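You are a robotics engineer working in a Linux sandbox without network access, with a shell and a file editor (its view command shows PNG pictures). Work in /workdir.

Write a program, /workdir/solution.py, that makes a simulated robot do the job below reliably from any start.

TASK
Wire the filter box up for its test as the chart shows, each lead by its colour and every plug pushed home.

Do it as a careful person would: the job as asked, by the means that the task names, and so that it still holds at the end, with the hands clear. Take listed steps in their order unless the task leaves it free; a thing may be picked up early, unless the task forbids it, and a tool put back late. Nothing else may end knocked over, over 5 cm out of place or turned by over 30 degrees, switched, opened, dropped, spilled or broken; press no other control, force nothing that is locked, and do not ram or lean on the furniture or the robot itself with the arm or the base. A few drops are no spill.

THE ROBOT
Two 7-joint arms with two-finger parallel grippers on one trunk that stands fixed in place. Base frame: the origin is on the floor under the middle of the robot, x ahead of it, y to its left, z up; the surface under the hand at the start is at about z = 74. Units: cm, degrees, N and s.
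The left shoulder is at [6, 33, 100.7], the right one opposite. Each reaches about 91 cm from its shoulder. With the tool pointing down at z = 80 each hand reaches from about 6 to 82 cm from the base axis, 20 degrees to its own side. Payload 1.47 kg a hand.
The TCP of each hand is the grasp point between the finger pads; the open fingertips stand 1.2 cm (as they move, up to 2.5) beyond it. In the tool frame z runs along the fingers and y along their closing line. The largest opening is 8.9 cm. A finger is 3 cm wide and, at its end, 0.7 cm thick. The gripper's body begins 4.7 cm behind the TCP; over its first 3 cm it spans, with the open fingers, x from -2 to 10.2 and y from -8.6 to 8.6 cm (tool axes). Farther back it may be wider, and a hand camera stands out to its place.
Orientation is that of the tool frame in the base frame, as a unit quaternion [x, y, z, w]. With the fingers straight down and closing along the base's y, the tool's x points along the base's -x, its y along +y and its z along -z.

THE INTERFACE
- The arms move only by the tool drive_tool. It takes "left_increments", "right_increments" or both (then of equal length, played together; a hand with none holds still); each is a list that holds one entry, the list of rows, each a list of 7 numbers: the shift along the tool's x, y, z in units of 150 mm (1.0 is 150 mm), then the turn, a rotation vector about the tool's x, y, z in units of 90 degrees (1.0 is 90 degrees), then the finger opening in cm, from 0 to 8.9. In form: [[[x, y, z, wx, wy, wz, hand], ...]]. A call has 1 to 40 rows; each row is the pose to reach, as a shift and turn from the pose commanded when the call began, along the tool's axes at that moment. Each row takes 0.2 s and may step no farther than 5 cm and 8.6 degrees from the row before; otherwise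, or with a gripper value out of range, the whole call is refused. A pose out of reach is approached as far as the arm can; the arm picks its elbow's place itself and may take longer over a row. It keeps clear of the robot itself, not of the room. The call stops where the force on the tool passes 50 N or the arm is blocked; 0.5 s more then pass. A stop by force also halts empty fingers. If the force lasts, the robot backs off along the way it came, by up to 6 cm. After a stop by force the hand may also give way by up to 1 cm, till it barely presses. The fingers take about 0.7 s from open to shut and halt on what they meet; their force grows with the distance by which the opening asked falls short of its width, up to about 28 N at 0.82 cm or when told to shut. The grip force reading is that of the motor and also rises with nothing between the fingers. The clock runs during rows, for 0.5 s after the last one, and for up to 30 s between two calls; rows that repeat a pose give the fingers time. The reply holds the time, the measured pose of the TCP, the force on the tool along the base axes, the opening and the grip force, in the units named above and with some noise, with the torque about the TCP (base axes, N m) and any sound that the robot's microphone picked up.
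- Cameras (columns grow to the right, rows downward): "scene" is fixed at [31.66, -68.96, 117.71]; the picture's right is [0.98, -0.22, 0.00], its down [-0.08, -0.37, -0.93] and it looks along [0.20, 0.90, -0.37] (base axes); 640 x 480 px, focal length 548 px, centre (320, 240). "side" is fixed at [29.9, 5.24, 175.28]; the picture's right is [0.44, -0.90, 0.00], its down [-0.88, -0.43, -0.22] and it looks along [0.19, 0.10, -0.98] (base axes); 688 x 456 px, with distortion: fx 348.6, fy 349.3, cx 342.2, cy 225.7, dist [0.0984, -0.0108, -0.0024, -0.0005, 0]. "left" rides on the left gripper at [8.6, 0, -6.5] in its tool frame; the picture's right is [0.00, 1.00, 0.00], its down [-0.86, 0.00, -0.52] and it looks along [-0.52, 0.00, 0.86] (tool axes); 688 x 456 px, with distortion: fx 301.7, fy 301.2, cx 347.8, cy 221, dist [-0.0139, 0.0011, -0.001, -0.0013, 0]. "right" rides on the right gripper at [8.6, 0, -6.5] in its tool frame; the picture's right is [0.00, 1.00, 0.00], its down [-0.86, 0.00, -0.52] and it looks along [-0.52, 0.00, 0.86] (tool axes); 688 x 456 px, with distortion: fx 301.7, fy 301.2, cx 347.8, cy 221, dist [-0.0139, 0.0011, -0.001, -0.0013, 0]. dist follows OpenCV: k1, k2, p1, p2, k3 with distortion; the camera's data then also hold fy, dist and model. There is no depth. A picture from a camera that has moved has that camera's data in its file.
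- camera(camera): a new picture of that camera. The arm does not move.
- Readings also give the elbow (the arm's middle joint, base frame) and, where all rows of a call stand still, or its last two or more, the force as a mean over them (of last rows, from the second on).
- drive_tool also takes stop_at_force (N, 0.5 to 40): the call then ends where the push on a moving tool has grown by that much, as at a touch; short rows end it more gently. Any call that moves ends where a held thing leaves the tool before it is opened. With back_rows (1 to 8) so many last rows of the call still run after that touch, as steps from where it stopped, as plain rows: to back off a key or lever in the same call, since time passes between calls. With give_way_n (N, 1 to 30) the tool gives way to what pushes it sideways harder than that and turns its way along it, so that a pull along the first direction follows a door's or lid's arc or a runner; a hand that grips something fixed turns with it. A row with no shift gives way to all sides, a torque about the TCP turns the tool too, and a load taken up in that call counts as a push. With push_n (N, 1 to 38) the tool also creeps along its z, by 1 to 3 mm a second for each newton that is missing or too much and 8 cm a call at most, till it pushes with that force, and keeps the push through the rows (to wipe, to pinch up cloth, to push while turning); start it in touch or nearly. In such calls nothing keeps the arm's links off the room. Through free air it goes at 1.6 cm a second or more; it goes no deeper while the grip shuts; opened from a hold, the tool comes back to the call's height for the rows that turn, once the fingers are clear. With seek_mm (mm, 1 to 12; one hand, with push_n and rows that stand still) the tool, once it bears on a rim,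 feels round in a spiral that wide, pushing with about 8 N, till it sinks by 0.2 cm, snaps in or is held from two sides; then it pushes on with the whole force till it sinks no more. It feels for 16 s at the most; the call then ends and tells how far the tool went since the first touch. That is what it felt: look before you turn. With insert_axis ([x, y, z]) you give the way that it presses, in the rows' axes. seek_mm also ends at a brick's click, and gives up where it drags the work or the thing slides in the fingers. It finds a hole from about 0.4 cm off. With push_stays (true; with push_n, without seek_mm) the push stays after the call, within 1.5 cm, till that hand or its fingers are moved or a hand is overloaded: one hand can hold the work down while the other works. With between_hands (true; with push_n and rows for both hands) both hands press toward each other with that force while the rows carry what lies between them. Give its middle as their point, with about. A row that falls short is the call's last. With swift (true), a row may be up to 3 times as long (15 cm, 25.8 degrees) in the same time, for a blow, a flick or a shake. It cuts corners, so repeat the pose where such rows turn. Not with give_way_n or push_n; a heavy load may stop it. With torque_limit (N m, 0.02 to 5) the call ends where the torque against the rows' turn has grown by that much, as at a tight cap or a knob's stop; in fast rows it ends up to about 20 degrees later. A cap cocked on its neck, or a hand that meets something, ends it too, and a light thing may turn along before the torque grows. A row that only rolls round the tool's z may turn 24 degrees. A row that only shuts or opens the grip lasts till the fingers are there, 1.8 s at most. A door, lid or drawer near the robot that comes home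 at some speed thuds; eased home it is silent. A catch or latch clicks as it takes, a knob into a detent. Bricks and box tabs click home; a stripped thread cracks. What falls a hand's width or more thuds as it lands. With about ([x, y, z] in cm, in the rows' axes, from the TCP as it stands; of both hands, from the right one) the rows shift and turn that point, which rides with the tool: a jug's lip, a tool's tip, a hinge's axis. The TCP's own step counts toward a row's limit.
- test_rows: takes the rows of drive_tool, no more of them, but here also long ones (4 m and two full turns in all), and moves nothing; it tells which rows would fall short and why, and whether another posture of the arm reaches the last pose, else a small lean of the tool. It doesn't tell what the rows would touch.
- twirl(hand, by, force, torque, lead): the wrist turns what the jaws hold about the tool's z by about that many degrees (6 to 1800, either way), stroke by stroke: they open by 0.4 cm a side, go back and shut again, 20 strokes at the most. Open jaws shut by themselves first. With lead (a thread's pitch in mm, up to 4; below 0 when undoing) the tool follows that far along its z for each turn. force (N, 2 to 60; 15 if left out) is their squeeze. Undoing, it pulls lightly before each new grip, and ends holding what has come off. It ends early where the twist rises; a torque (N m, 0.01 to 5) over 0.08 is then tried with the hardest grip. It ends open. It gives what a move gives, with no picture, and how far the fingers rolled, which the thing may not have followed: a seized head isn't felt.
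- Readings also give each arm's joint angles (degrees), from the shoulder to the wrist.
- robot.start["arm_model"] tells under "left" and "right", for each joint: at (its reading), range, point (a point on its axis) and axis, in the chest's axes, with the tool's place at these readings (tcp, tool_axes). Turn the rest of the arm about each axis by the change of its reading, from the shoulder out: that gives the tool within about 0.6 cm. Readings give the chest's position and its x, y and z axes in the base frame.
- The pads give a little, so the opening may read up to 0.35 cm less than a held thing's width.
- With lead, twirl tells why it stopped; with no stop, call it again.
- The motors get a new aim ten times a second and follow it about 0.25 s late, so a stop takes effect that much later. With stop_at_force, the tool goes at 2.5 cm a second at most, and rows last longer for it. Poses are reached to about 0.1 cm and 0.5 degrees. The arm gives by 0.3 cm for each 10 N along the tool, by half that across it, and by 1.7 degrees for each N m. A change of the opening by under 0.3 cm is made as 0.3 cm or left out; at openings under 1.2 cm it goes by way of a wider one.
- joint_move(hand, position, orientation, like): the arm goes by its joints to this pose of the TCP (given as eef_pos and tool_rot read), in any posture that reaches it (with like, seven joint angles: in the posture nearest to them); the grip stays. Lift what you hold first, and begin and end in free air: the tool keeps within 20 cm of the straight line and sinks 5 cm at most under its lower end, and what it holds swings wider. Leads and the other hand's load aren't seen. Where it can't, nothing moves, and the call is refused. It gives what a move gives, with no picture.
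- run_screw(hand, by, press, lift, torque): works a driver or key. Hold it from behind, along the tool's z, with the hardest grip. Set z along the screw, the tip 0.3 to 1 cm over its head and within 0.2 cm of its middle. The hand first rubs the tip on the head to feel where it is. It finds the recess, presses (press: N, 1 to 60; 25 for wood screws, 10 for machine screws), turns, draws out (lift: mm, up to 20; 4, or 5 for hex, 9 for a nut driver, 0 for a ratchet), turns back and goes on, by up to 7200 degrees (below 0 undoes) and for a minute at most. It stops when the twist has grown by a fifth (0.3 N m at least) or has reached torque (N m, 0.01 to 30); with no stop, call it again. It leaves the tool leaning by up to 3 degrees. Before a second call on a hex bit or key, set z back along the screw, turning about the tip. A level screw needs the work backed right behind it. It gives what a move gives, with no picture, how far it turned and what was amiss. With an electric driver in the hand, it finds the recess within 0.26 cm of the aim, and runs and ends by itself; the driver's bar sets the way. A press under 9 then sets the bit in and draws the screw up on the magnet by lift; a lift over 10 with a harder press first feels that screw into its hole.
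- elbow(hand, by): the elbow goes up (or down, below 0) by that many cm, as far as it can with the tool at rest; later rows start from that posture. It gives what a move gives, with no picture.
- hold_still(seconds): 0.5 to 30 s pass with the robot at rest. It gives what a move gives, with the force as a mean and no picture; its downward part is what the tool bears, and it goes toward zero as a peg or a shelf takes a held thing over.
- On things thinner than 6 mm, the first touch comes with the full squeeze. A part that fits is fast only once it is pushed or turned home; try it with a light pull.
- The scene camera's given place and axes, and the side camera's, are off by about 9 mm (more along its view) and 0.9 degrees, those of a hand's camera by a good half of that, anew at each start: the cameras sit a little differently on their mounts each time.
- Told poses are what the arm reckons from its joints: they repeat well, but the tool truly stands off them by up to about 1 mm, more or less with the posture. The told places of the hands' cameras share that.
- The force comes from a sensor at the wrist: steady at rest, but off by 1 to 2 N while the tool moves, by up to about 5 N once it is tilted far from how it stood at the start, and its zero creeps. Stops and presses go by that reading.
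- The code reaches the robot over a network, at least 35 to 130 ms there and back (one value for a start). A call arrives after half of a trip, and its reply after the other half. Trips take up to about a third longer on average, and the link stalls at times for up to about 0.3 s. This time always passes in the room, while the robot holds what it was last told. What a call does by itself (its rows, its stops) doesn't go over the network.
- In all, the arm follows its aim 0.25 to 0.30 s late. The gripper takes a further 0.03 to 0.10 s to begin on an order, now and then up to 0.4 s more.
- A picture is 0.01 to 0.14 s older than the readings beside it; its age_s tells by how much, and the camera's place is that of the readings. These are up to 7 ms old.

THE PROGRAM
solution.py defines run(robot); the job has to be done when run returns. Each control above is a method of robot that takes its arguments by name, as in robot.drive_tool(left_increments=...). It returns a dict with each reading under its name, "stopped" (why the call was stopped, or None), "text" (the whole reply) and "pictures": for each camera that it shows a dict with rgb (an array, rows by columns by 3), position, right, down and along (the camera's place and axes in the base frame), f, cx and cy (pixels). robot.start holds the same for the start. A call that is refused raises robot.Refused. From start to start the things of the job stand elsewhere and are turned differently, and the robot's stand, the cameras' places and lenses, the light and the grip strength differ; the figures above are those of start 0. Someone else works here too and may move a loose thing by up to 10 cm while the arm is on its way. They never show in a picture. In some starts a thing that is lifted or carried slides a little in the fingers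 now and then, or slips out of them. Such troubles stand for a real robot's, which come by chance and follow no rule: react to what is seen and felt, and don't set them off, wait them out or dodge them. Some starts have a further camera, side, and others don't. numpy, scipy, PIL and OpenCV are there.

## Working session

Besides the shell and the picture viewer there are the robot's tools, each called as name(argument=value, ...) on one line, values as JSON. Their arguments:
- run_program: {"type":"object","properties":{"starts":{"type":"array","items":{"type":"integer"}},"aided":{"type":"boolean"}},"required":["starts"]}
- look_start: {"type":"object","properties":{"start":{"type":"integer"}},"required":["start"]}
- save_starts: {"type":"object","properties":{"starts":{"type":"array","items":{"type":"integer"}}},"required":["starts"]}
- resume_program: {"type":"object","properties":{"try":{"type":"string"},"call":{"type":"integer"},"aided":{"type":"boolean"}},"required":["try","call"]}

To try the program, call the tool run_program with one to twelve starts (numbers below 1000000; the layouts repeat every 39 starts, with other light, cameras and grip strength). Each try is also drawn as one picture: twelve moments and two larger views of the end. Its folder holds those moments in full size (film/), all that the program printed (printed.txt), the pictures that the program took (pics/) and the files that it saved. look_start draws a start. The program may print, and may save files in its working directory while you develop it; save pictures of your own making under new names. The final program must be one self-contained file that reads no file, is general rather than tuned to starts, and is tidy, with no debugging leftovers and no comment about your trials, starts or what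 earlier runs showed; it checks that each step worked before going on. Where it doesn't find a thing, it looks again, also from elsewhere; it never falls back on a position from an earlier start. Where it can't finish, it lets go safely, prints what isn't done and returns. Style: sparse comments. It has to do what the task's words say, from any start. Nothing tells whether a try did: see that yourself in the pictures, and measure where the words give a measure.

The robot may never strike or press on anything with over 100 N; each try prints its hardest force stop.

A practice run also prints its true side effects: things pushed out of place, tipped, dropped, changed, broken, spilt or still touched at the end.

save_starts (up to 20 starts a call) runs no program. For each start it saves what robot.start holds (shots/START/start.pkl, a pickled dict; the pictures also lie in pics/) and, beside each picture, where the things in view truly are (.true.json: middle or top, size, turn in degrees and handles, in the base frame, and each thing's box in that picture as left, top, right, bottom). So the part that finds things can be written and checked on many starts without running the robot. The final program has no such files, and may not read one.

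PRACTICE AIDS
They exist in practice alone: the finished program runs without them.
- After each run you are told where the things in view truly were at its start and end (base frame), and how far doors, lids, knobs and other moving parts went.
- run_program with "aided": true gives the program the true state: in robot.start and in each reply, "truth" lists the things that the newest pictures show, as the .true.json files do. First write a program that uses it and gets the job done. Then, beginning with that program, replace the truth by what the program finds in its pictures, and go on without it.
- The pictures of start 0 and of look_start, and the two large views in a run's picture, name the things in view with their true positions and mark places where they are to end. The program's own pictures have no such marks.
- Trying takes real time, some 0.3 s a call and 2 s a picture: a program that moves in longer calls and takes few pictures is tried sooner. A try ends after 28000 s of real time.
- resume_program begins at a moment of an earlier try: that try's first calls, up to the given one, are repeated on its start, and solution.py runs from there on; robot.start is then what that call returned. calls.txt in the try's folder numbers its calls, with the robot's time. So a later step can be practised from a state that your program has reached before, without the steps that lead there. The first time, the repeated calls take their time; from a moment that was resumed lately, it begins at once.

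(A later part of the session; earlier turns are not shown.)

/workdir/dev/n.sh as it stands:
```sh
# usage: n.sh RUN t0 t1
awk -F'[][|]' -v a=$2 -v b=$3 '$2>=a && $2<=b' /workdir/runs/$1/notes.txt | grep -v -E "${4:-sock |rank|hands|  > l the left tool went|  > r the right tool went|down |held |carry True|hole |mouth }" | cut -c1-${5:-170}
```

run_program(starts=[19,21,24,31,32,35,36,38], aided=true)

```text
start 19: the program ran to its end; ended at 425 s after 253 calls; force stops 0; side effects: none; picture: runs/018_start19/film.png
truly, at the start (base frame, cm): red lead middle [35.8, 32.1, 74.3]; red plug middle [48.1, 35.3, 74.7], turned -92.0 degrees; red plug middle [47.9, 28.1, 74.7], turned -92.0 degrees; yellow lead middle [29.8, 8.7, 74.3]; yellow plug middle [40.6, 15.6, 74.7], turned -74.0 degrees; yellow plug middle [42.7, 8.7, 74.7], turned -74.0 degrees; green lead middle [25.3, -8.4, 74.4]; green plug middle [34.3, 0.9, 74.7], turned -60.0 degrees; green plug middle [37.7, -5.2, 74.7], turned -61.0 degrees; blue lead middle [32.6, -15.7, 74.4]; blue plug middle [45.4, -15.4, 74.7], turned -102.0 degrees; blue plug middle [43.6, -22.5, 74.7], turned -105.0 degrees; signal generator middle [57.5, -22.5, 78.7], turned -90.0 degrees; oscilloscope middle [57.5, -4.0, 80.7], turned -90.0 degrees; power unit middle [58.0, 26.5, 78.2], turned -90.0 degrees; filter box middle [58.0, 14.0, 77.7], turned -90.0 degrees
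truly, at the end (base frame, cm): red lead middle [38.7, 22.2, 76.1]; red plug middle [50.6, 26.5, 78.2], turned -90.0 degrees; red plug middle [50.7, 18.8, 78.2], turned -90.0 degrees; yellow lead middle [38.8, 7.6, 76.0]; yellow plug middle [50.9, 14.0, 78.2], turned -90.0 degrees; yellow plug middle [50.8, 1.6, 78.2], turned -90.0 degrees; green lead middle [40.7, -5.5, 77.1]; green plug middle [50.9, 9.2, 78.2], turned -90.0 degrees; green plug middle [50.9, -18.5, 78.2], turned -90.0 degrees; blue lead middle [40.5, -16.3, 76.6]; blue plug middle [50.8, -9.6, 78.2], turned -90.0 degrees; blue plug middle [50.8, -25.5, 78.2], turned -74.0 degrees; signal generator middle [57.6, -22.5, 78.7], turned -90.0 degrees; filter box middle [58.1, 14.0, 77.7], turned -90.0 degrees; oscilloscope middle [57.6, -4.0, 80.7], turned -90.0 degrees; power unit middle [58.0, 26.5, 78.2], turned -90.0 degrees
END {'==': 8, 'drag ': 1, 'press gap': 7, 'regrip': 1}

start 21: the program ran to its end; ended at 443 s after 270 calls; force stops 0; side effects: none; picture: runs/018_start21/film.png
truly, at the start (base frame, cm): red lead middle [37.0, 23.3, 74.3]; red plug middle [48.6, 28.3, 74.7], turned -84.0 degrees; red plug middle [49.4, 21.1, 74.7], turned -84.0 degrees; yellow lead middle [38.1, 7.3, 74.3]; yellow plug middle [47.2, 16.4, 74.7], turned -61.0 degrees; yellow plug middle [50.6, 10.1, 74.7], turned -61.0 degrees; green lead middle [37.2, -7.0, 74.3]; green plug middle [47.4, 0.9, 74.7], turned -69.0 degrees; green plug middle [50.0, -5.8, 74.7], turned -69.0 degrees; blue lead middle [25.7, -16.9, 74.1]; blue plug middle [37.8, -12.6, 74.7], turned -86.0 degrees; blue plug middle [38.2, -19.8, 74.7], turned -86.0 degrees; oscilloscope middle [62.6, 1.0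, 80.7], turned -90.0 degrees; signal generator middle [62.5, -17.5, 78.7], turned -90.0 degrees; power unit middle [61.8, 32.0, 78.2], turned -88.0 degrees; filter box middle [63.0, 19.0, 77.7], turned -90.0 degrees
truly, at the end (base frame, cm): red lead middle [43.2, 26.8, 76.1]; red plug middle [54.4, 31.7, 78.2], turned -87.0 degrees; red plug middle [55.7, 23.8, 78.2], turned -90.0 degrees; yellow lead middle [43.9, 12.6, 76.0]; yellow plug middle [55.9, 19.0, 78.2], turned -90.0 degrees; yellow plug middle [55.9, 6.6, 78.2], turned -90.0 degrees; green lead middle [45.7, 0.3, 76.4]; green plug middle [55.9, 14.2, 78.2], turned -90.0 degrees; green plug middle [55.9, -13.4, 78.2], turned -90.0 degrees; blue lead middle [44.1, -12.7, 76.0]; blue plug middle [55.9, -4.6, 78.2], turned -90.0 degrees; blue plug middle [55.8, -20.5, 78.2], turned -90.0 degrees; signal generator middle [62.6, -17.5, 78.7], turned -90.0 degrees; power unit middle [61.8, 32.1, 78.2], turned -88.0 degrees; filter box middle [63.1, 19.0, 77.7], turned -90.0 degrees; oscilloscope middle [62.6, 1.0, 80.7], turned -90.0 degrees
END {'==': 8, 'drag ': 1, 'press gap': 7, 'regrip': 1, 'seek': 2}

start 24: the program ran to its end; ended at 453 s after 263 calls; force stops 0; side effects: none; picture: runs/018_start24/film.png
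truly, at the start (base frame, cm): red lead middle [44.5, 26.3, 74.3]; red plug middle [53.5, 35.3, 74.7], turned -62.0 degrees; red plug middle [56.9, 28.9, 74.7], turned -62.0 degrees; yellow lead middle [46.9, 13.5, 74.4]; yellow plug middle [56.0, 22.6, 74.7], turned -61.0 degrees; yellow plug middle [59.4, 16.3, 74.7], turned -61.0 degrees; green lead middle [48.2, 3.5, 74.4]; green plug middle [60.5, 2.2, 74.7], turned -116.0 degrees; green plug middle [58.6, -5.0, 74.7], turned -116.0 degrees; blue lead middle [46.0, -20.3, 74.3]; blue plug middle [54.3, -10.4, 74.7], turned -56.0 degrees; blue plug middle [58.3, -16.3, 74.7], turned -56.0 degrees
truly, at the end (base frame, cm): red lead middle [53.8, 32.3, 76.1]; red plug middle [65.7, 36.5, 78.2], turned -90.0 degrees; red plug middle [65.7, 28.8, 78.2], turned -90.0 degrees; yellow lead middle [53.8, 17.5, 76.0]; yellow plug middle [65.8, 24.0, 78.2], turned -90.0 degrees; yellow plug middle [65.9, 11.6, 78.2], turned -90.0 degrees; green lead middle [55.8, 5.4, 76.0]; green plug middle [65.9, 19.2, 78.2], turned -90.0 degrees; green plug middle [65.9, -8.4, 78.2], turned -91.0 degrees; blue lead middle [54.0, -7.4, 76.1]; blue plug middle [65.9, 0.4, 78.2], turned -90.0 degrees; blue plug middle [65.8, -15.4, 78.2], turned -91.0 degrees; signal generator middle [72.6, -12.5, 78.7], turned -90.0 degrees; filter box middle [73.1, 24.0, 77.7], turned -90.0 degrees; oscilloscope middle [72.7, 6.0, 80.7], turned -90.0 degrees; power unit middle [73.1, 36.5, 78.2], turned -90.0 degrees
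END {'==': 8, 'press gap': 7, 'seek': 1}

start 31: the program ran to its end; ended at 470 s after 268 calls; force stops 0; side effects: none; picture: runs/018_start31/film.png
truly, at the start (base frame, cm): red lead middle [42.2, 30.1, 74.3]; red plug middle [54.3, 26.4, 74.7], turned -124.0 degrees; red plug middle [50.3, 20.4, 74.7], turned -124.0 degrees; yellow lead middle [43.5, 0.5, 74.3]; yellow plug middle [51.2, 10.8, 74.7], turned -53.0 degrees; yellow plug middle [55.5, 5.0, 74.7], turned -53.0 degrees; green lead middle [30.4, 1.6, 74.0]; green plug middle [41.8, 7.6, 74.7], turned -79.0 degrees; green plug middle [43.2, 0.5, 74.7], turned -78.0 degrees; blue lead middle [41.0, -31.4, 74.3]; blue plug middle [50.7, -23.0, 74.7], turned -65.0 degrees; blue plug middle [53.7, -29.5, 74.7], turned -65.0 degrees; oscilloscope middle [67.5, -4.0, 80.7], turned -90.0 degrees; signal generator middle [66.7, -22.6, 78.7], turned -89.0 degrees; filter box middle [68.0, 14.0, 77.7], turned -90.0 degrees
truly, at the end (base frame, cm): red lead middle [48.8, 22.3, 76.1]; red plug middle [60.7, 26.5, 78.2], turned -90.0 degrees; red plug middle [60.7, 18.8, 78.2], turned -91.0 degrees; yellow lead middle [48.9, 8.1, 76.0]; yellow plug middle [60.9, 14.0, 78.2], turned -90.0 degrees; yellow plug middle [60.8, 1.6, 78.2], turned -90.0 degrees; green lead middle [50.4, -4.7, 76.4]; green plug middle [60.9, 9.2, 78.2], turned -90.0 degrees; green plug middle [60.1, -18.7, 78.2], turned -89.0 degrees; blue lead middle [48.8, -17.4, 76.0]; blue plug middle [60.9, -9.6, 78.2], turned -90.0 degrees; blue plug middle [60.2, -25.7, 78.2], turned -89.0 degrees; signal generator middle [66.9, -22.6, 78.7], turned -89.0 degrees; filter box middle [68.1, 14.0, 77.7],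 turned -90.0 degrees; oscilloscope middle [67.6, -4.0, 80.7], turned -90.0 degrees; power unit middle [68.1, 26.5, 78.2], turned -90.0 degrees
END {'==': 8, 'press gap': 7, 'seek': 1}

start 32: the program ran to its end; ended at 457 s after 256 calls; force stops 0; side effects: none; picture: runs/018_start32/film.png
truly, at the start (base frame, cm): red lead middle [48.3, 26.8, 74.3]; red plug middle [61.0, 27.8, 74.7], turned -102.0 degrees; red plug middle [59.5, 20.8, 74.7], turned -102.0 degrees; yellow lead middle [46.0, 0.2, 74.3]; yellow plug middle [54.3, 9.9, 74.7], turned -56.0 degrees; yellow plug middle [58.3, 4.0, 74.7], turned -57.0 degrees; green lead middle [42.5, -5.1, 74.4]; green plug middle [55.4, -2.9, 74.7], turned -97.0 degrees; green plug middle [54.2, -10.1, 74.7], turned -97.0 degrees; blue lead middle [43.0, -18.8, 74.3]; blue plug middle [54.9, -14.0, 74.7], turned -84.0 degrees; blue plug middle [55.6, -21.2, 74.7], turned -84.0 degrees
truly, at the end (base frame, cm): red lead middle [53.7, 17.3, 76.2]; red plug middle [65.6, 21.5, 78.3], turned -90.0 degrees; red plug middle [65.7, 13.8, 78.2], turned -90.0 degrees; yellow lead middle [53.9, 2.6, 76.1]; yellow plug middle [65.9, 9.0, 78.2], turned -90.0 degrees; yellow plug middle [65.9, -3.4, 78.2], turned -90.0 degrees; green lead middle [55.5, -9.6, 76.2]; green plug middle [65.9, 4.2, 78.2], turned -90.0 degrees; green plug middle [65.2, -23.7, 78.2], turned -93.0 degrees; blue lead middle [53.6, -22.2, 76.0]; blue plug middle [65.8, -14.6, 78.2], turned -90.0 degrees; blue plug middle [64.8, -30.7, 78.2], turned -93.0 degrees; signal generator middle [71.7, -28.1, 78.7], turned -93.0 degrees; filter box middle [73.1, 9.0, 77.7], turned -90.0 degrees; oscilloscope middle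 [72.6, -9.0, 80.7], turned -90.0 degrees; power unit middle [73.0, 21.5, 78.2], turned -90.0 degrees
END {'==': 8, 'drag ': 1, 'press gap': 7, 'regrip': 1, 'seek': 1}

start 35: the program ran to its end; ended at 423 s after 254 calls; force stops 0; side effects: none; picture: runs/018_start35/film.png
truly, at the start (base frame, cm): red lead middle [32.8, 21.3, 74.3]; red plug middle [42.9, 29.0, 74.7], turned -69.0 degrees; red plug middle [45.4, 22.2, 74.7], turned -69.0 degrees; yellow lead middle [30.5, 9.7, 74.3]; yellow plug middle [41.4, 16.5, 74.7], turned -74.0 degrees; yellow plug middle [43.4, 9.6, 74.7], turned -74.0 degrees; green lead middle [27.3, -2.5, 74.4]; green plug middle [40.5, 0.4, 74.7], turned -94.0 degrees; green plug middle [38.8, -6.6, 74.7], turned -90.0 degrees; blue lead middle [27.0, -11.4, 74.4]; blue plug middle [39.8, -12.7, 74.7], turned -108.0 degrees; blue plug middle [37.1, -19.3, 74.7], turned -113.0 degrees; oscilloscope middle [57.6, 1.0, 80.7], turned -90.0 degrees; signal generator middle [56.5, -18.3, 78.7], turned -92.0 degrees; power unit middle [58.0, 31.5, 78.2], turned -90.0 degrees; filter box middle [58.0, 19.0, 77.7], turned -90.0 degrees
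truly, at the end (base frame, cm): red lead middle [38.7, 27.2, 76.1]; red plug middle [50.6, 31.5, 78.2], turned -90.0 degrees; red plug middle [50.7, 23.8, 78.2], turned -90.0 degrees; yellow lead middle [38.9, 12.6, 76.0]; yellow plug middle [50.9, 19.0, 78.2], turned -90.0 degrees; yellow plug middle [50.9, 6.6, 78.2], turned -90.0 degrees; green lead middle [40.4, 0.3, 76.4]; green plug middle [50.9, 14.2, 78.2], turned -90.0 degrees; green plug middle [50.2, -14.0, 78.2], turned -93.0 degrees; blue lead middle [38.6, -12.2, 76.0]; blue plug middle [50.8, -4.6, 78.2], turned -91.0 degrees; blue plug middle [49.9, -21.0, 78.2], turned -92.0 degrees; signal generator middle [56.8, -18.3, 78.7], turned -92.0 degrees; filter box middle [58.1, 19.0, 77.7], turned -90.0 degrees; oscilloscope middle [57.6, 1.0, 80.7], turned -90.0 degrees; power unit middle [58.0, 31.5, 78.2], turned -90.0 degrees
END {'==': 8, 'press gap': 7}

start 36: the program ran to its end; ended at 460 s after 265 calls; force stops 0; side effects: none; picture: runs/018_start36/film.png
truly, at the start (base frame, cm): red lead middle [47.7, 26.1, 74.3]; red plug middle [60.3, 27.6, 74.7], turned -100.0 degrees; red plug middle [59.1, 20.5, 74.7], turned -100.0 degrees; yellow lead middle [48.9, -0.5, 74.3]; yellow plug middle [61.1, 3.4, 74.7], turned -88.0 degrees; yellow plug middle [61.3, -3.8, 74.7], turned -88.0 degrees; green lead middle [40.6, -1.9, 74.4]; green plug middle [52.8, -5.9, 74.7], turned -125.0 degrees; green plug middle [48.8, -11.8, 74.7], turned -124.0 degrees; blue lead middle [46.8, -25.7, 74.3]; blue plug middle [59.1, -29.5, 74.7], turned -124.0 degrees; blue plug middle [55.1, -35.5, 74.7], turned -124.0 degrees; filter box middle [73.0, 9.0, 77.7], turned -90.0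 degrees; power unit middle [73.0, 21.5, 78.2], turned -90.0 degrees; oscilloscope middle [72.5, -9.0, 80.7], turned -90.0 degrees
truly, at the end (base frame, cm): red lead middle [53.7, 17.3, 76.2]; red plug middle [65.7, 21.5, 78.2], turned -90.0 degrees; red plug middle [65.7, 13.8, 78.3], turned -90.0 degrees; yellow lead middle [53.9, 3.1, 76.0]; yellow plug middle [65.9, 9.0, 78.2], turned -90.0 degrees; yellow plug middle [65.9, -3.4, 78.2], turned -91.0 degrees; green lead middle [55.8, -9.5, 76.2]; green plug middle [65.9, 4.2, 78.2], turned -90.0 degrees; green plug middle [65.9, -23.4, 78.2], turned -91.0 degrees; blue lead middle [54.1, -22.4, 76.1]; blue plug middle [65.9, -14.6, 78.2], turned -90.0 degrees; blue plug middle [65.8, -30.5, 78.2], turned -90.0 degrees; signal generator middle [72.6, -27.5, 78.7], turned -90.0 degrees; filter box middle [73.1, 9.0, 77.7], turned -90.0 degrees; oscilloscope middle [72.6, -9.0, 80.7], turned -90.0 degrees; power unit middle [73.1, 21.5, 78.2], turned -90.0 degrees
END {'==': 8, 'press gap': 7, 'seek': 2}

start 38: the program ran to its end; ended at 423 s after 247 calls; force stops 0; side effects: none; picture: runs/018_start38/film.png
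truly, at the start (base frame, cm): red lead middle [33.8, 24.1, 74.5]; red plug middle [44.9, 30.4, 74.7], turned -76.0 degrees; red plug middle [46.4, 23.5, 74.7], turned -80.0 degrees; yellow lead middle [31.4, 16.8, 74.3]; yellow plug middle [43.3, 12.0, 74.7], turned -124.0 degrees; yellow plug middle [39.0, 6.3, 74.7], turned -128.0 degrees; green lead middle [33.1, -3.1, 74.3]; green plug middle [45.9, -4.8, 74.7], turned -114.0 degrees; green plug middle [43.0, -11.4, 74.7], turned -114.0 degrees; blue lead middle [34.6, -31.0, 74.3]; blue plug middle [42.8, -21.1, 74.7], turned -55.0 degrees; blue plug middle [46.9, -27.0, 74.7], turned -55.0 degrees; signal generator middle [57.5, -22.5, 78.7], turned -90.0 degrees; oscilloscope middle [57.5, -4.0, 80.7], turned -90.0 degrees; filter box middle [58.0, 14.0, 77.7], turned -90.0 degrees; power unit middle [58.0, 26.5, 78.2], turned -90.0 degrees
truly, at the end (base frame, cm): red lead middle [38.8, 22.3, 76.1]; red plug middle [50.7, 26.5, 78.2], turned -90.0 degrees; red plug middle [50.7, 18.8, 78.2], turned -90.0 degrees; yellow lead middle [38.9, 7.7, 76.0]; yellow plug middle [50.9, 14.0, 78.2], turned -90.0 degrees; yellow plug middle [50.9, 1.6, 78.2], turned -91.0 degrees; green lead middle [40.8, -4.6, 76.2]; green plug middle [50.9, 9.2, 78.2], turned -90.0 degrees; green plug middle [50.9, -18.5, 78.2], turned -90.0 degrees; blue lead middle [39.0, -17.6, 76.1]; blue plug middle [50.8, -9.6, 78.2], turned -90.0 degrees; blue plug middle [50.8, -25.5, 78.2], turned -90.0 degrees; signal generator middle [57.6, -22.5, 78.7], turned -90.0 degrees; filter box middle [58.1, 14.0, 77.7], turned -90.0 degrees; oscilloscope middle [57.6, -4.0, 80.7], turned -90.0 degrees; power unit middle [58.1, 26.5,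 78.2], turned -90.0 degrees
END {'==': 8, 'press gap': 7, 'seek': 1}
```

```bash
cd /workdir; bash dev/n.sh 018_start19 0 1000 'rank|hands|  > l the left tool went|  > r the right tool went|loose|travel|carry True|hole |mouth ' | cut -c1-150 | tail -120
```

```text
[1|0] found scope [52.2 -4.1 78.2] 0
[1|0] found filter [52.1 14.1 78.2] 0
[1|0] found generator [ 52.3 -22.8  78.2] 0
[4|1] found supply [50.8 25.7 78.2] 0
[29|13] cal 71 [0.22 0.55 1.82] {'left': array([ 0.04,  0.39, -1.92, -0.46,  0.49,  0.06]), 'right': array([0.12, 0.16, 0.31, 0.53, 0.16, 0.07])} 74.0
[29|13] box scope [51.95 -3.99 78.24] 0.3 err [0.   0.01] 0.3
[29|13] box filter [51.94 14.02 78.24] 0.2 err [-0.06  0.02] 0.2
[29|13] box generator [ 52.02 -22.46  78.24] 0.2 err [0.07 0.04] 0.2
[29|13] box supply [51.87 26.55 78.24] 0.1 err [-0.13  0.05] 0.1
[37|14] chart {('generator', 'SYNC'): 'blue', ('generator', 'OUT'): 'green', ('scope', 'TRIG'): 'blue', ('scope', 'CH A'): 'yellow', ('filter', 'IN'):
[50|18] cross [ 24.5 -13.4] green 0.94 75 blue 0.00 115
[50|18] cross [ 28.9 -10.9] blue 0.97 88 green 0.00 53
[50|18] crossed ('scope', 'TRIG') ('generator', 'OUT') True
[50|18] == ('scope', 'TRIG') blue [ 46.6 -15.7  74.7] -13 right ('scope', 'TRIG')
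[55|19] hover [ 46.7  -15.69  74.74] y-12 p0.0 m0.93 err [ 0.13 -0.01  0.04] 0 tilt 90
[55|19] grip c0.0 turn 0 open 2.8 behind 1.9 clean 1 firm 1
[60|19] down [ 0.01  0.03 -0.03] [-0.4 -0.4  0.3]
[62|20] shut w1.39 [-1.86 -0.01  2.85] [ 46.71 -15.63  74.7 ] y-11 p-1.0 m0.88 err [ 0.15 -0.05  0.  ] 0 tilt 90
[69|21] held [0.01 0.01 0.05] [46.96 -9.61 78.24] y0 p-0.1 m0.89 err [ 0.06 -0.01 -0.06] 0 tilt 91
[77|21] push 1.58 [ 0.18 -0.03 -0.1 ] [-0.4  0.3 -3.1] heard: snap
[82|22] sock ('scope', 'TRIG') True m0.90 gap 0.11 aside -0.06
[82|22] == ('generator', 'OUT') green [39.4 -4.2 74.7] 31 right ('generator', 'OUT')
[86|23] hover [39.37 -4.2  74.74] y31 p0.0 m0.92 err [ 0.03 -0.03  0.04] 0 tilt 90
[86|23] grip c0.0 turn 0 open 2.8 behind 1.9 clean 1 firm 1
[91|23] down [ 0.03  0.01 -0.05] [-0.2 -0.1  0.4]
[93|24] shut w1.39 [-1.85 -0.01  2.89] [39.4  -4.21 74.68] y31 p-1.5 m0.88 err [ 0.1   0.02 -0.02] 0 tilt 90
[103|24] TRUTH lead blue lead [ 2.2 -4.3  1.7]
[103|25] held [-0.02  0.01 -0.05] [ 46.99 -18.56  78.25] y0 p-0.0 m0.86 err [0.09 0.04 0.05] 0 tilt 91
[111|25] push 1.55 [ 0.15  0.02 -0.03] [ 0.3  1.2 -1.5] heard: snap
[116|26] sock ('generator', 'OUT') True m0.87 gap 0.11 aside -0.04
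[116|26] == ('generator', 'SYNC') blue [ 45.7 -25.1  74.7] -30 right ('generator', 'SYNC')
[120|27] hover [ 45.78 -25.27  74.74] y-30 p0.0 m0.93 err [-1.4  -1.26  0.04] -97 tilt 90
[120|27] grip c0.0 turn 0 open 2.8 behind 1.9 clean 1 firm 1
[125|27] down [0.06 0.04 0.  ] [ 0.  -0.3 -0.1]
[127|28] shut w1.39 [-1.82 -0.    2.99] [ 45.81 -25.25  74.72] y-31 p-0.8 m0.89 err [-0.75 -1.2   0.02] -70 tilt 91
[132|29] held [-0.    0.01 -0.01] [ 47.12 -25.39  78.19] y0 p0.5 m0.83 err [-0.94 -1.29 -0.01] -78 tilt 92
[140|29] push 1.42 [ 0.02 -0.01 -0.06] [-0.8 -0.2  0. ] heard: snap
[145|30] sock ('generator', 'SYNC') True m0.86 gap 0.10 aside -0.05
[145|30] sock ('scope', 'TRIG') True m0.88 gap 0.12 aside -0.04
[145|30] == ('scope', 'CH A') yellow [43.8  9.1 74.7] 17 left ('scope', 'CH A')
[150|31] hover [43.82  8.99 74.74] y16 p0.0 m0.93 err [-0.04 -0.03  0.04] 0 tilt 90
[150|31] grip c0.0 turn 0 open 2.8 behind 1.9 clean 1 firm 1
[156|31] down [-0.01  0.    0.01] [ 0.  -0.2 -0.1]
[157|32] shut w1.39 [-1.85 -0.06  2.87] [43.88  8.85 74.75] y16 p-1.6 m0.84 err [-0.1  -0.08  0.05] 0 tilt 91
[164|33] held [-0.    0.04 -0.  ] [47.04  1.57 78.22] y0 p0.5 m0.83 err [-0.06 -0.03  0.12] 0 tilt 92
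[173|33] push 1.29 [-0.11 -0.07  0.01] [-1.1  0.7  1.3] heard: snap
[178|34] sock ('generator', 'OUT') True m0.88 gap -0.01 aside -0.03
[178|34] sock ('scope', 'TRIG') True m0.86 gap -0.03 aside -0.04
[178|34] sock ('scope', 'CH A') True m0.90 gap -0.03 aside -0.07
[178|34] == ('filter', 'OUT') yellow [41.7 16.4 74.7] 32 left ('filter', 'OUT')
[181|35] hover [41.77 16.28 74.74] y30 p0.0 m0.93 err [-0.02  0.1   0.04] 0 tilt 90
[181|35] grip c0.0 turn 0 open 2.8 behind 1.9 clean 1 firm 1
[186|35] down [0.03 0.06 0.02] [ 0.  -0.3 -0.1]
[188|36] shut w1.39 [-1.85  0.    2.9 ] [41.79 16.34 74.73] y30 p-1.7 m0.85 err [0.06 0.01 0.03] 0 tilt 90
[194|37] held [ 0.01 -0.02  0.04] [46.99 14.02 78.22] y0 p-0.3 m0.87 err [0.09 0.02 0.02] 0 tilt 91
[202|37] push 1.58 [ 0.18 -0.06 -0.03] [-1.3  0.2 -1.2] heard: snap
[207|38] sock ('scope', 'CH A') True m0.88 gap -0.08 aside -0.07
[207|38] sock ('filter', 'OUT') True m0.89 gap 0.04 aside -0.07
[207|38] == ('filter', 'IN') green [35.2  2.1 74.7] 58 left ('filter', 'IN')
[212|39] hover [35.22  2.08 74.74] y58 p0.0 m0.94 err [0.05 0.05 0.04] 0 tilt 90
[223|41] solid [35.17  2.1  74.7 ] y58 p-1.3 m0.88 err [0.03 0.1  0.  ] 0 tilt 90
[223|41] grip c1.2 turn 0 open 2.8 behind 1.9 clean 1 firm 0
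[228|41] down [-0.04  0.01 -0.13] [ 0.3 -0.3  0.2]
[232|41] drag [ 2.3 -3.9  0. ] 0.2 0 [0.1 0.4 0.1]
[234|42] regrip 2.8 -0.2 [38.15 -1.09 74.74] y48 p0.0 m0.87 err [0.12 0.07 0.04] 1 tilt 90
[237|43] shut w1.39 [-1.89 -0.06  2.97] [38.15 -1.08 74.71] y48 p-1.2 m0.86 err [0.13 0.03 0.01] 0 tilt 90
[248|43] TRUTH lead blue lead [0.8 2.6 0. ]
[248|44] held [0.01 0.07 0.04] [47.04  9.22 78.16] y0 p-0.2 m0.88 err [ 0.04  0.02 -0.04] 0 tilt 91
[257|44] push 1.47 [ 0.07 -0.02 -0.04] [-2.8 -1.5  0.5] heard: snap
[261|45] sock ('scope', 'TRIG') True m0.89 gap -0.06 aside -0.07
[261|45] sock ('filter', 'IN') True m0.86 gap 0.04 aside -0.07
[261|45] == ('filter', '9V') red [49.2 28.3 74.7] -1 left ('filter', '9V')
[265|46] hover [49.22 28.13 74.74] y-1 p0.0 m0.94 err [-0.08  0.08  0.04] 0 tilt 90
[265|46] grip c0.0 turn 0 open 2.8 behind 1.9 clean 1 firm 1
[270|46] down [0.11 0.08 0.03] [-0.6 -0.2  0.2]
[272|47] shut w1.39 [-1.84  0.02  2.94] [49.3  28.25 74.71] y-1 p-0.8 m0.80 err [-0.01  0.1   0.01] 0 tilt 90
[280|48] held [-0.    0.01 -0.  ] [47.14 18.74 78.22] y0 p-0.6 m0.88 err [0.04 0.04 0.02] 0 tilt 91
[288|48] push 1.04 [ 0.04 -0.01 -0.02] [-1.2  0.5  0. ] heard: snap
[293|49] sock ('scope', 'CH A') True m0.88 gap -0.10 aside -0.08
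[293|49] sock ('filter', '9V') True m0.91 gap 0.03 aside -0.05
[293|49] == ('supply', '9V') red [49.4 35.8 74.7] 17 left ('supply', '9V')
[296|50] hover [49.44 35.61 74.74] y15 p0.0 m0.93 err [-0.    0.05  0.04] 0 tilt 90
[296|50] grip c0.0 turn 0 open 2.8 behind 1.9 clean 1 firm 1
[301|50] down [ 0.05 -0.02 -0.05] [-0.3 -0.1  0.5]
[302|51] shut w1.39 [-1.88  0.01  2.78] [49.45 35.6  74.79] y15 p-1.0 m0.86 err [-0.09  0.04  0.09] 0 tilt 91
[310|52] held [-0.   -0.02 -0.  ] [46.84 26.49 78.27] y0 p0.4 m0.81 err [-0.06 -0.03  0.07] 0 tilt 92
[318|52] push 1.08 [ 0.08 -0.06  0.07] [-2.7 -0.9  2.5] heard: snap
[324|53] sock ('filter', 'IN') True m0.87 gap 0.02 aside 0.06
[324|53] sock ('filter', 'OUT') True m0.85 gap 0.02 aside 0.02
[324|53] sock ('supply', '9V') True m0.87 gap -0.07 aside -0.07
[328|54] press gap 0.02 [ 52.11 -25.42  78.21] y0 p0.0 m0.84 err [-0.76 -1.24  0.01] -73 tilt 91
[332|54] down [0.11 0.   0.02] [ 0.3 -0.1 -0.1]
[336|54] pressed [0.02 0.01 0.01]  [-2.5 -0.9  1.5]
[340|55] press gap -0.07 [ 52.19 -18.41  78.2 ] y0 p0.0 m0.84 err [0.08 0.12 0.  ] 1 tilt 90
[345|55] down [-0.   -0.06 -0.03] [ 0.2  0.  -0.1]
[348|55] pressed [0.03 0.02 0.  ]  [-1.2 -0.7 -0.1]
[352|56] press gap -0.11 [52.11 -9.63 78.14] y0 p0.0 m0.92 err [ 0.11 -0.03 -0.06] 0 tilt 90
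[357|56] down [ 0.07 -0.05  0.03] [-0.1  0.2  0. ]
[361|56] pressed [0.04 0.01 0.03]  [-1.7  0.4  0.5]
[367|57] press gap -0.15 [52.09  1.6  78.18] y0 p0.0 m0.89 err [ 0.09 -0.   -0.02] 0 tilt 91
[372|57] down [ 0.01 -0.03 -0.05] [-0.1  0.1 -0.1]
[376|57] pressed [0.02 0.02 0.03]  [-1.1 -0.1  0.6]
[384|58] press gap 0.09 [52.07  9.2  78.18] y0 p0.0 m0.92 err [-0.03  0.08 -0.02] 0 tilt 91
[388|58] down [0.03 0.02 0.  ] [-0.4  0.   0.2]
[392|58] pressed [0.03 0.01 0.01]  [-3.2  1.1  2.4]
[396|59] press gap 0.03 [52.12 14.02 78.16] y0 p0.0 m0.94 err [ 0.02  0.02 -0.04] 0 tilt 90
[400|59] down [-0.05  0.04  0.03] [-0.3  0.   0.1]
[404|59] pressed [ 0.04  0.   -0.01]  [-0.9 -0.1  0.2]
[408|60] press gap 0.01 [52.12 18.84 78.16] y0 p0.0 m0.95 err [ 0.02  0.04 -0.04] 0 tilt 91
[412|60] down [ 0.02  0.06 -0.02] [-0.4  0.1  0.5]
[416|60] pressed [0.04 0.01 0.02]  [-2.7 -1.9  1. ]
[420|61] sock ('generator', 'OUT') True m0.86 gap 0.01 aside -0.03
[420|61] sock ('scope', 'CH A') True m0.91 gap -0.08 aside -0.09
[423|62] sock ('scope', 'CH A') True m0.88 gap -0.12 aside -0.07
[423|62] sock ('filter', '9V') True m0.91 gap 0.02 aside -0.07
```

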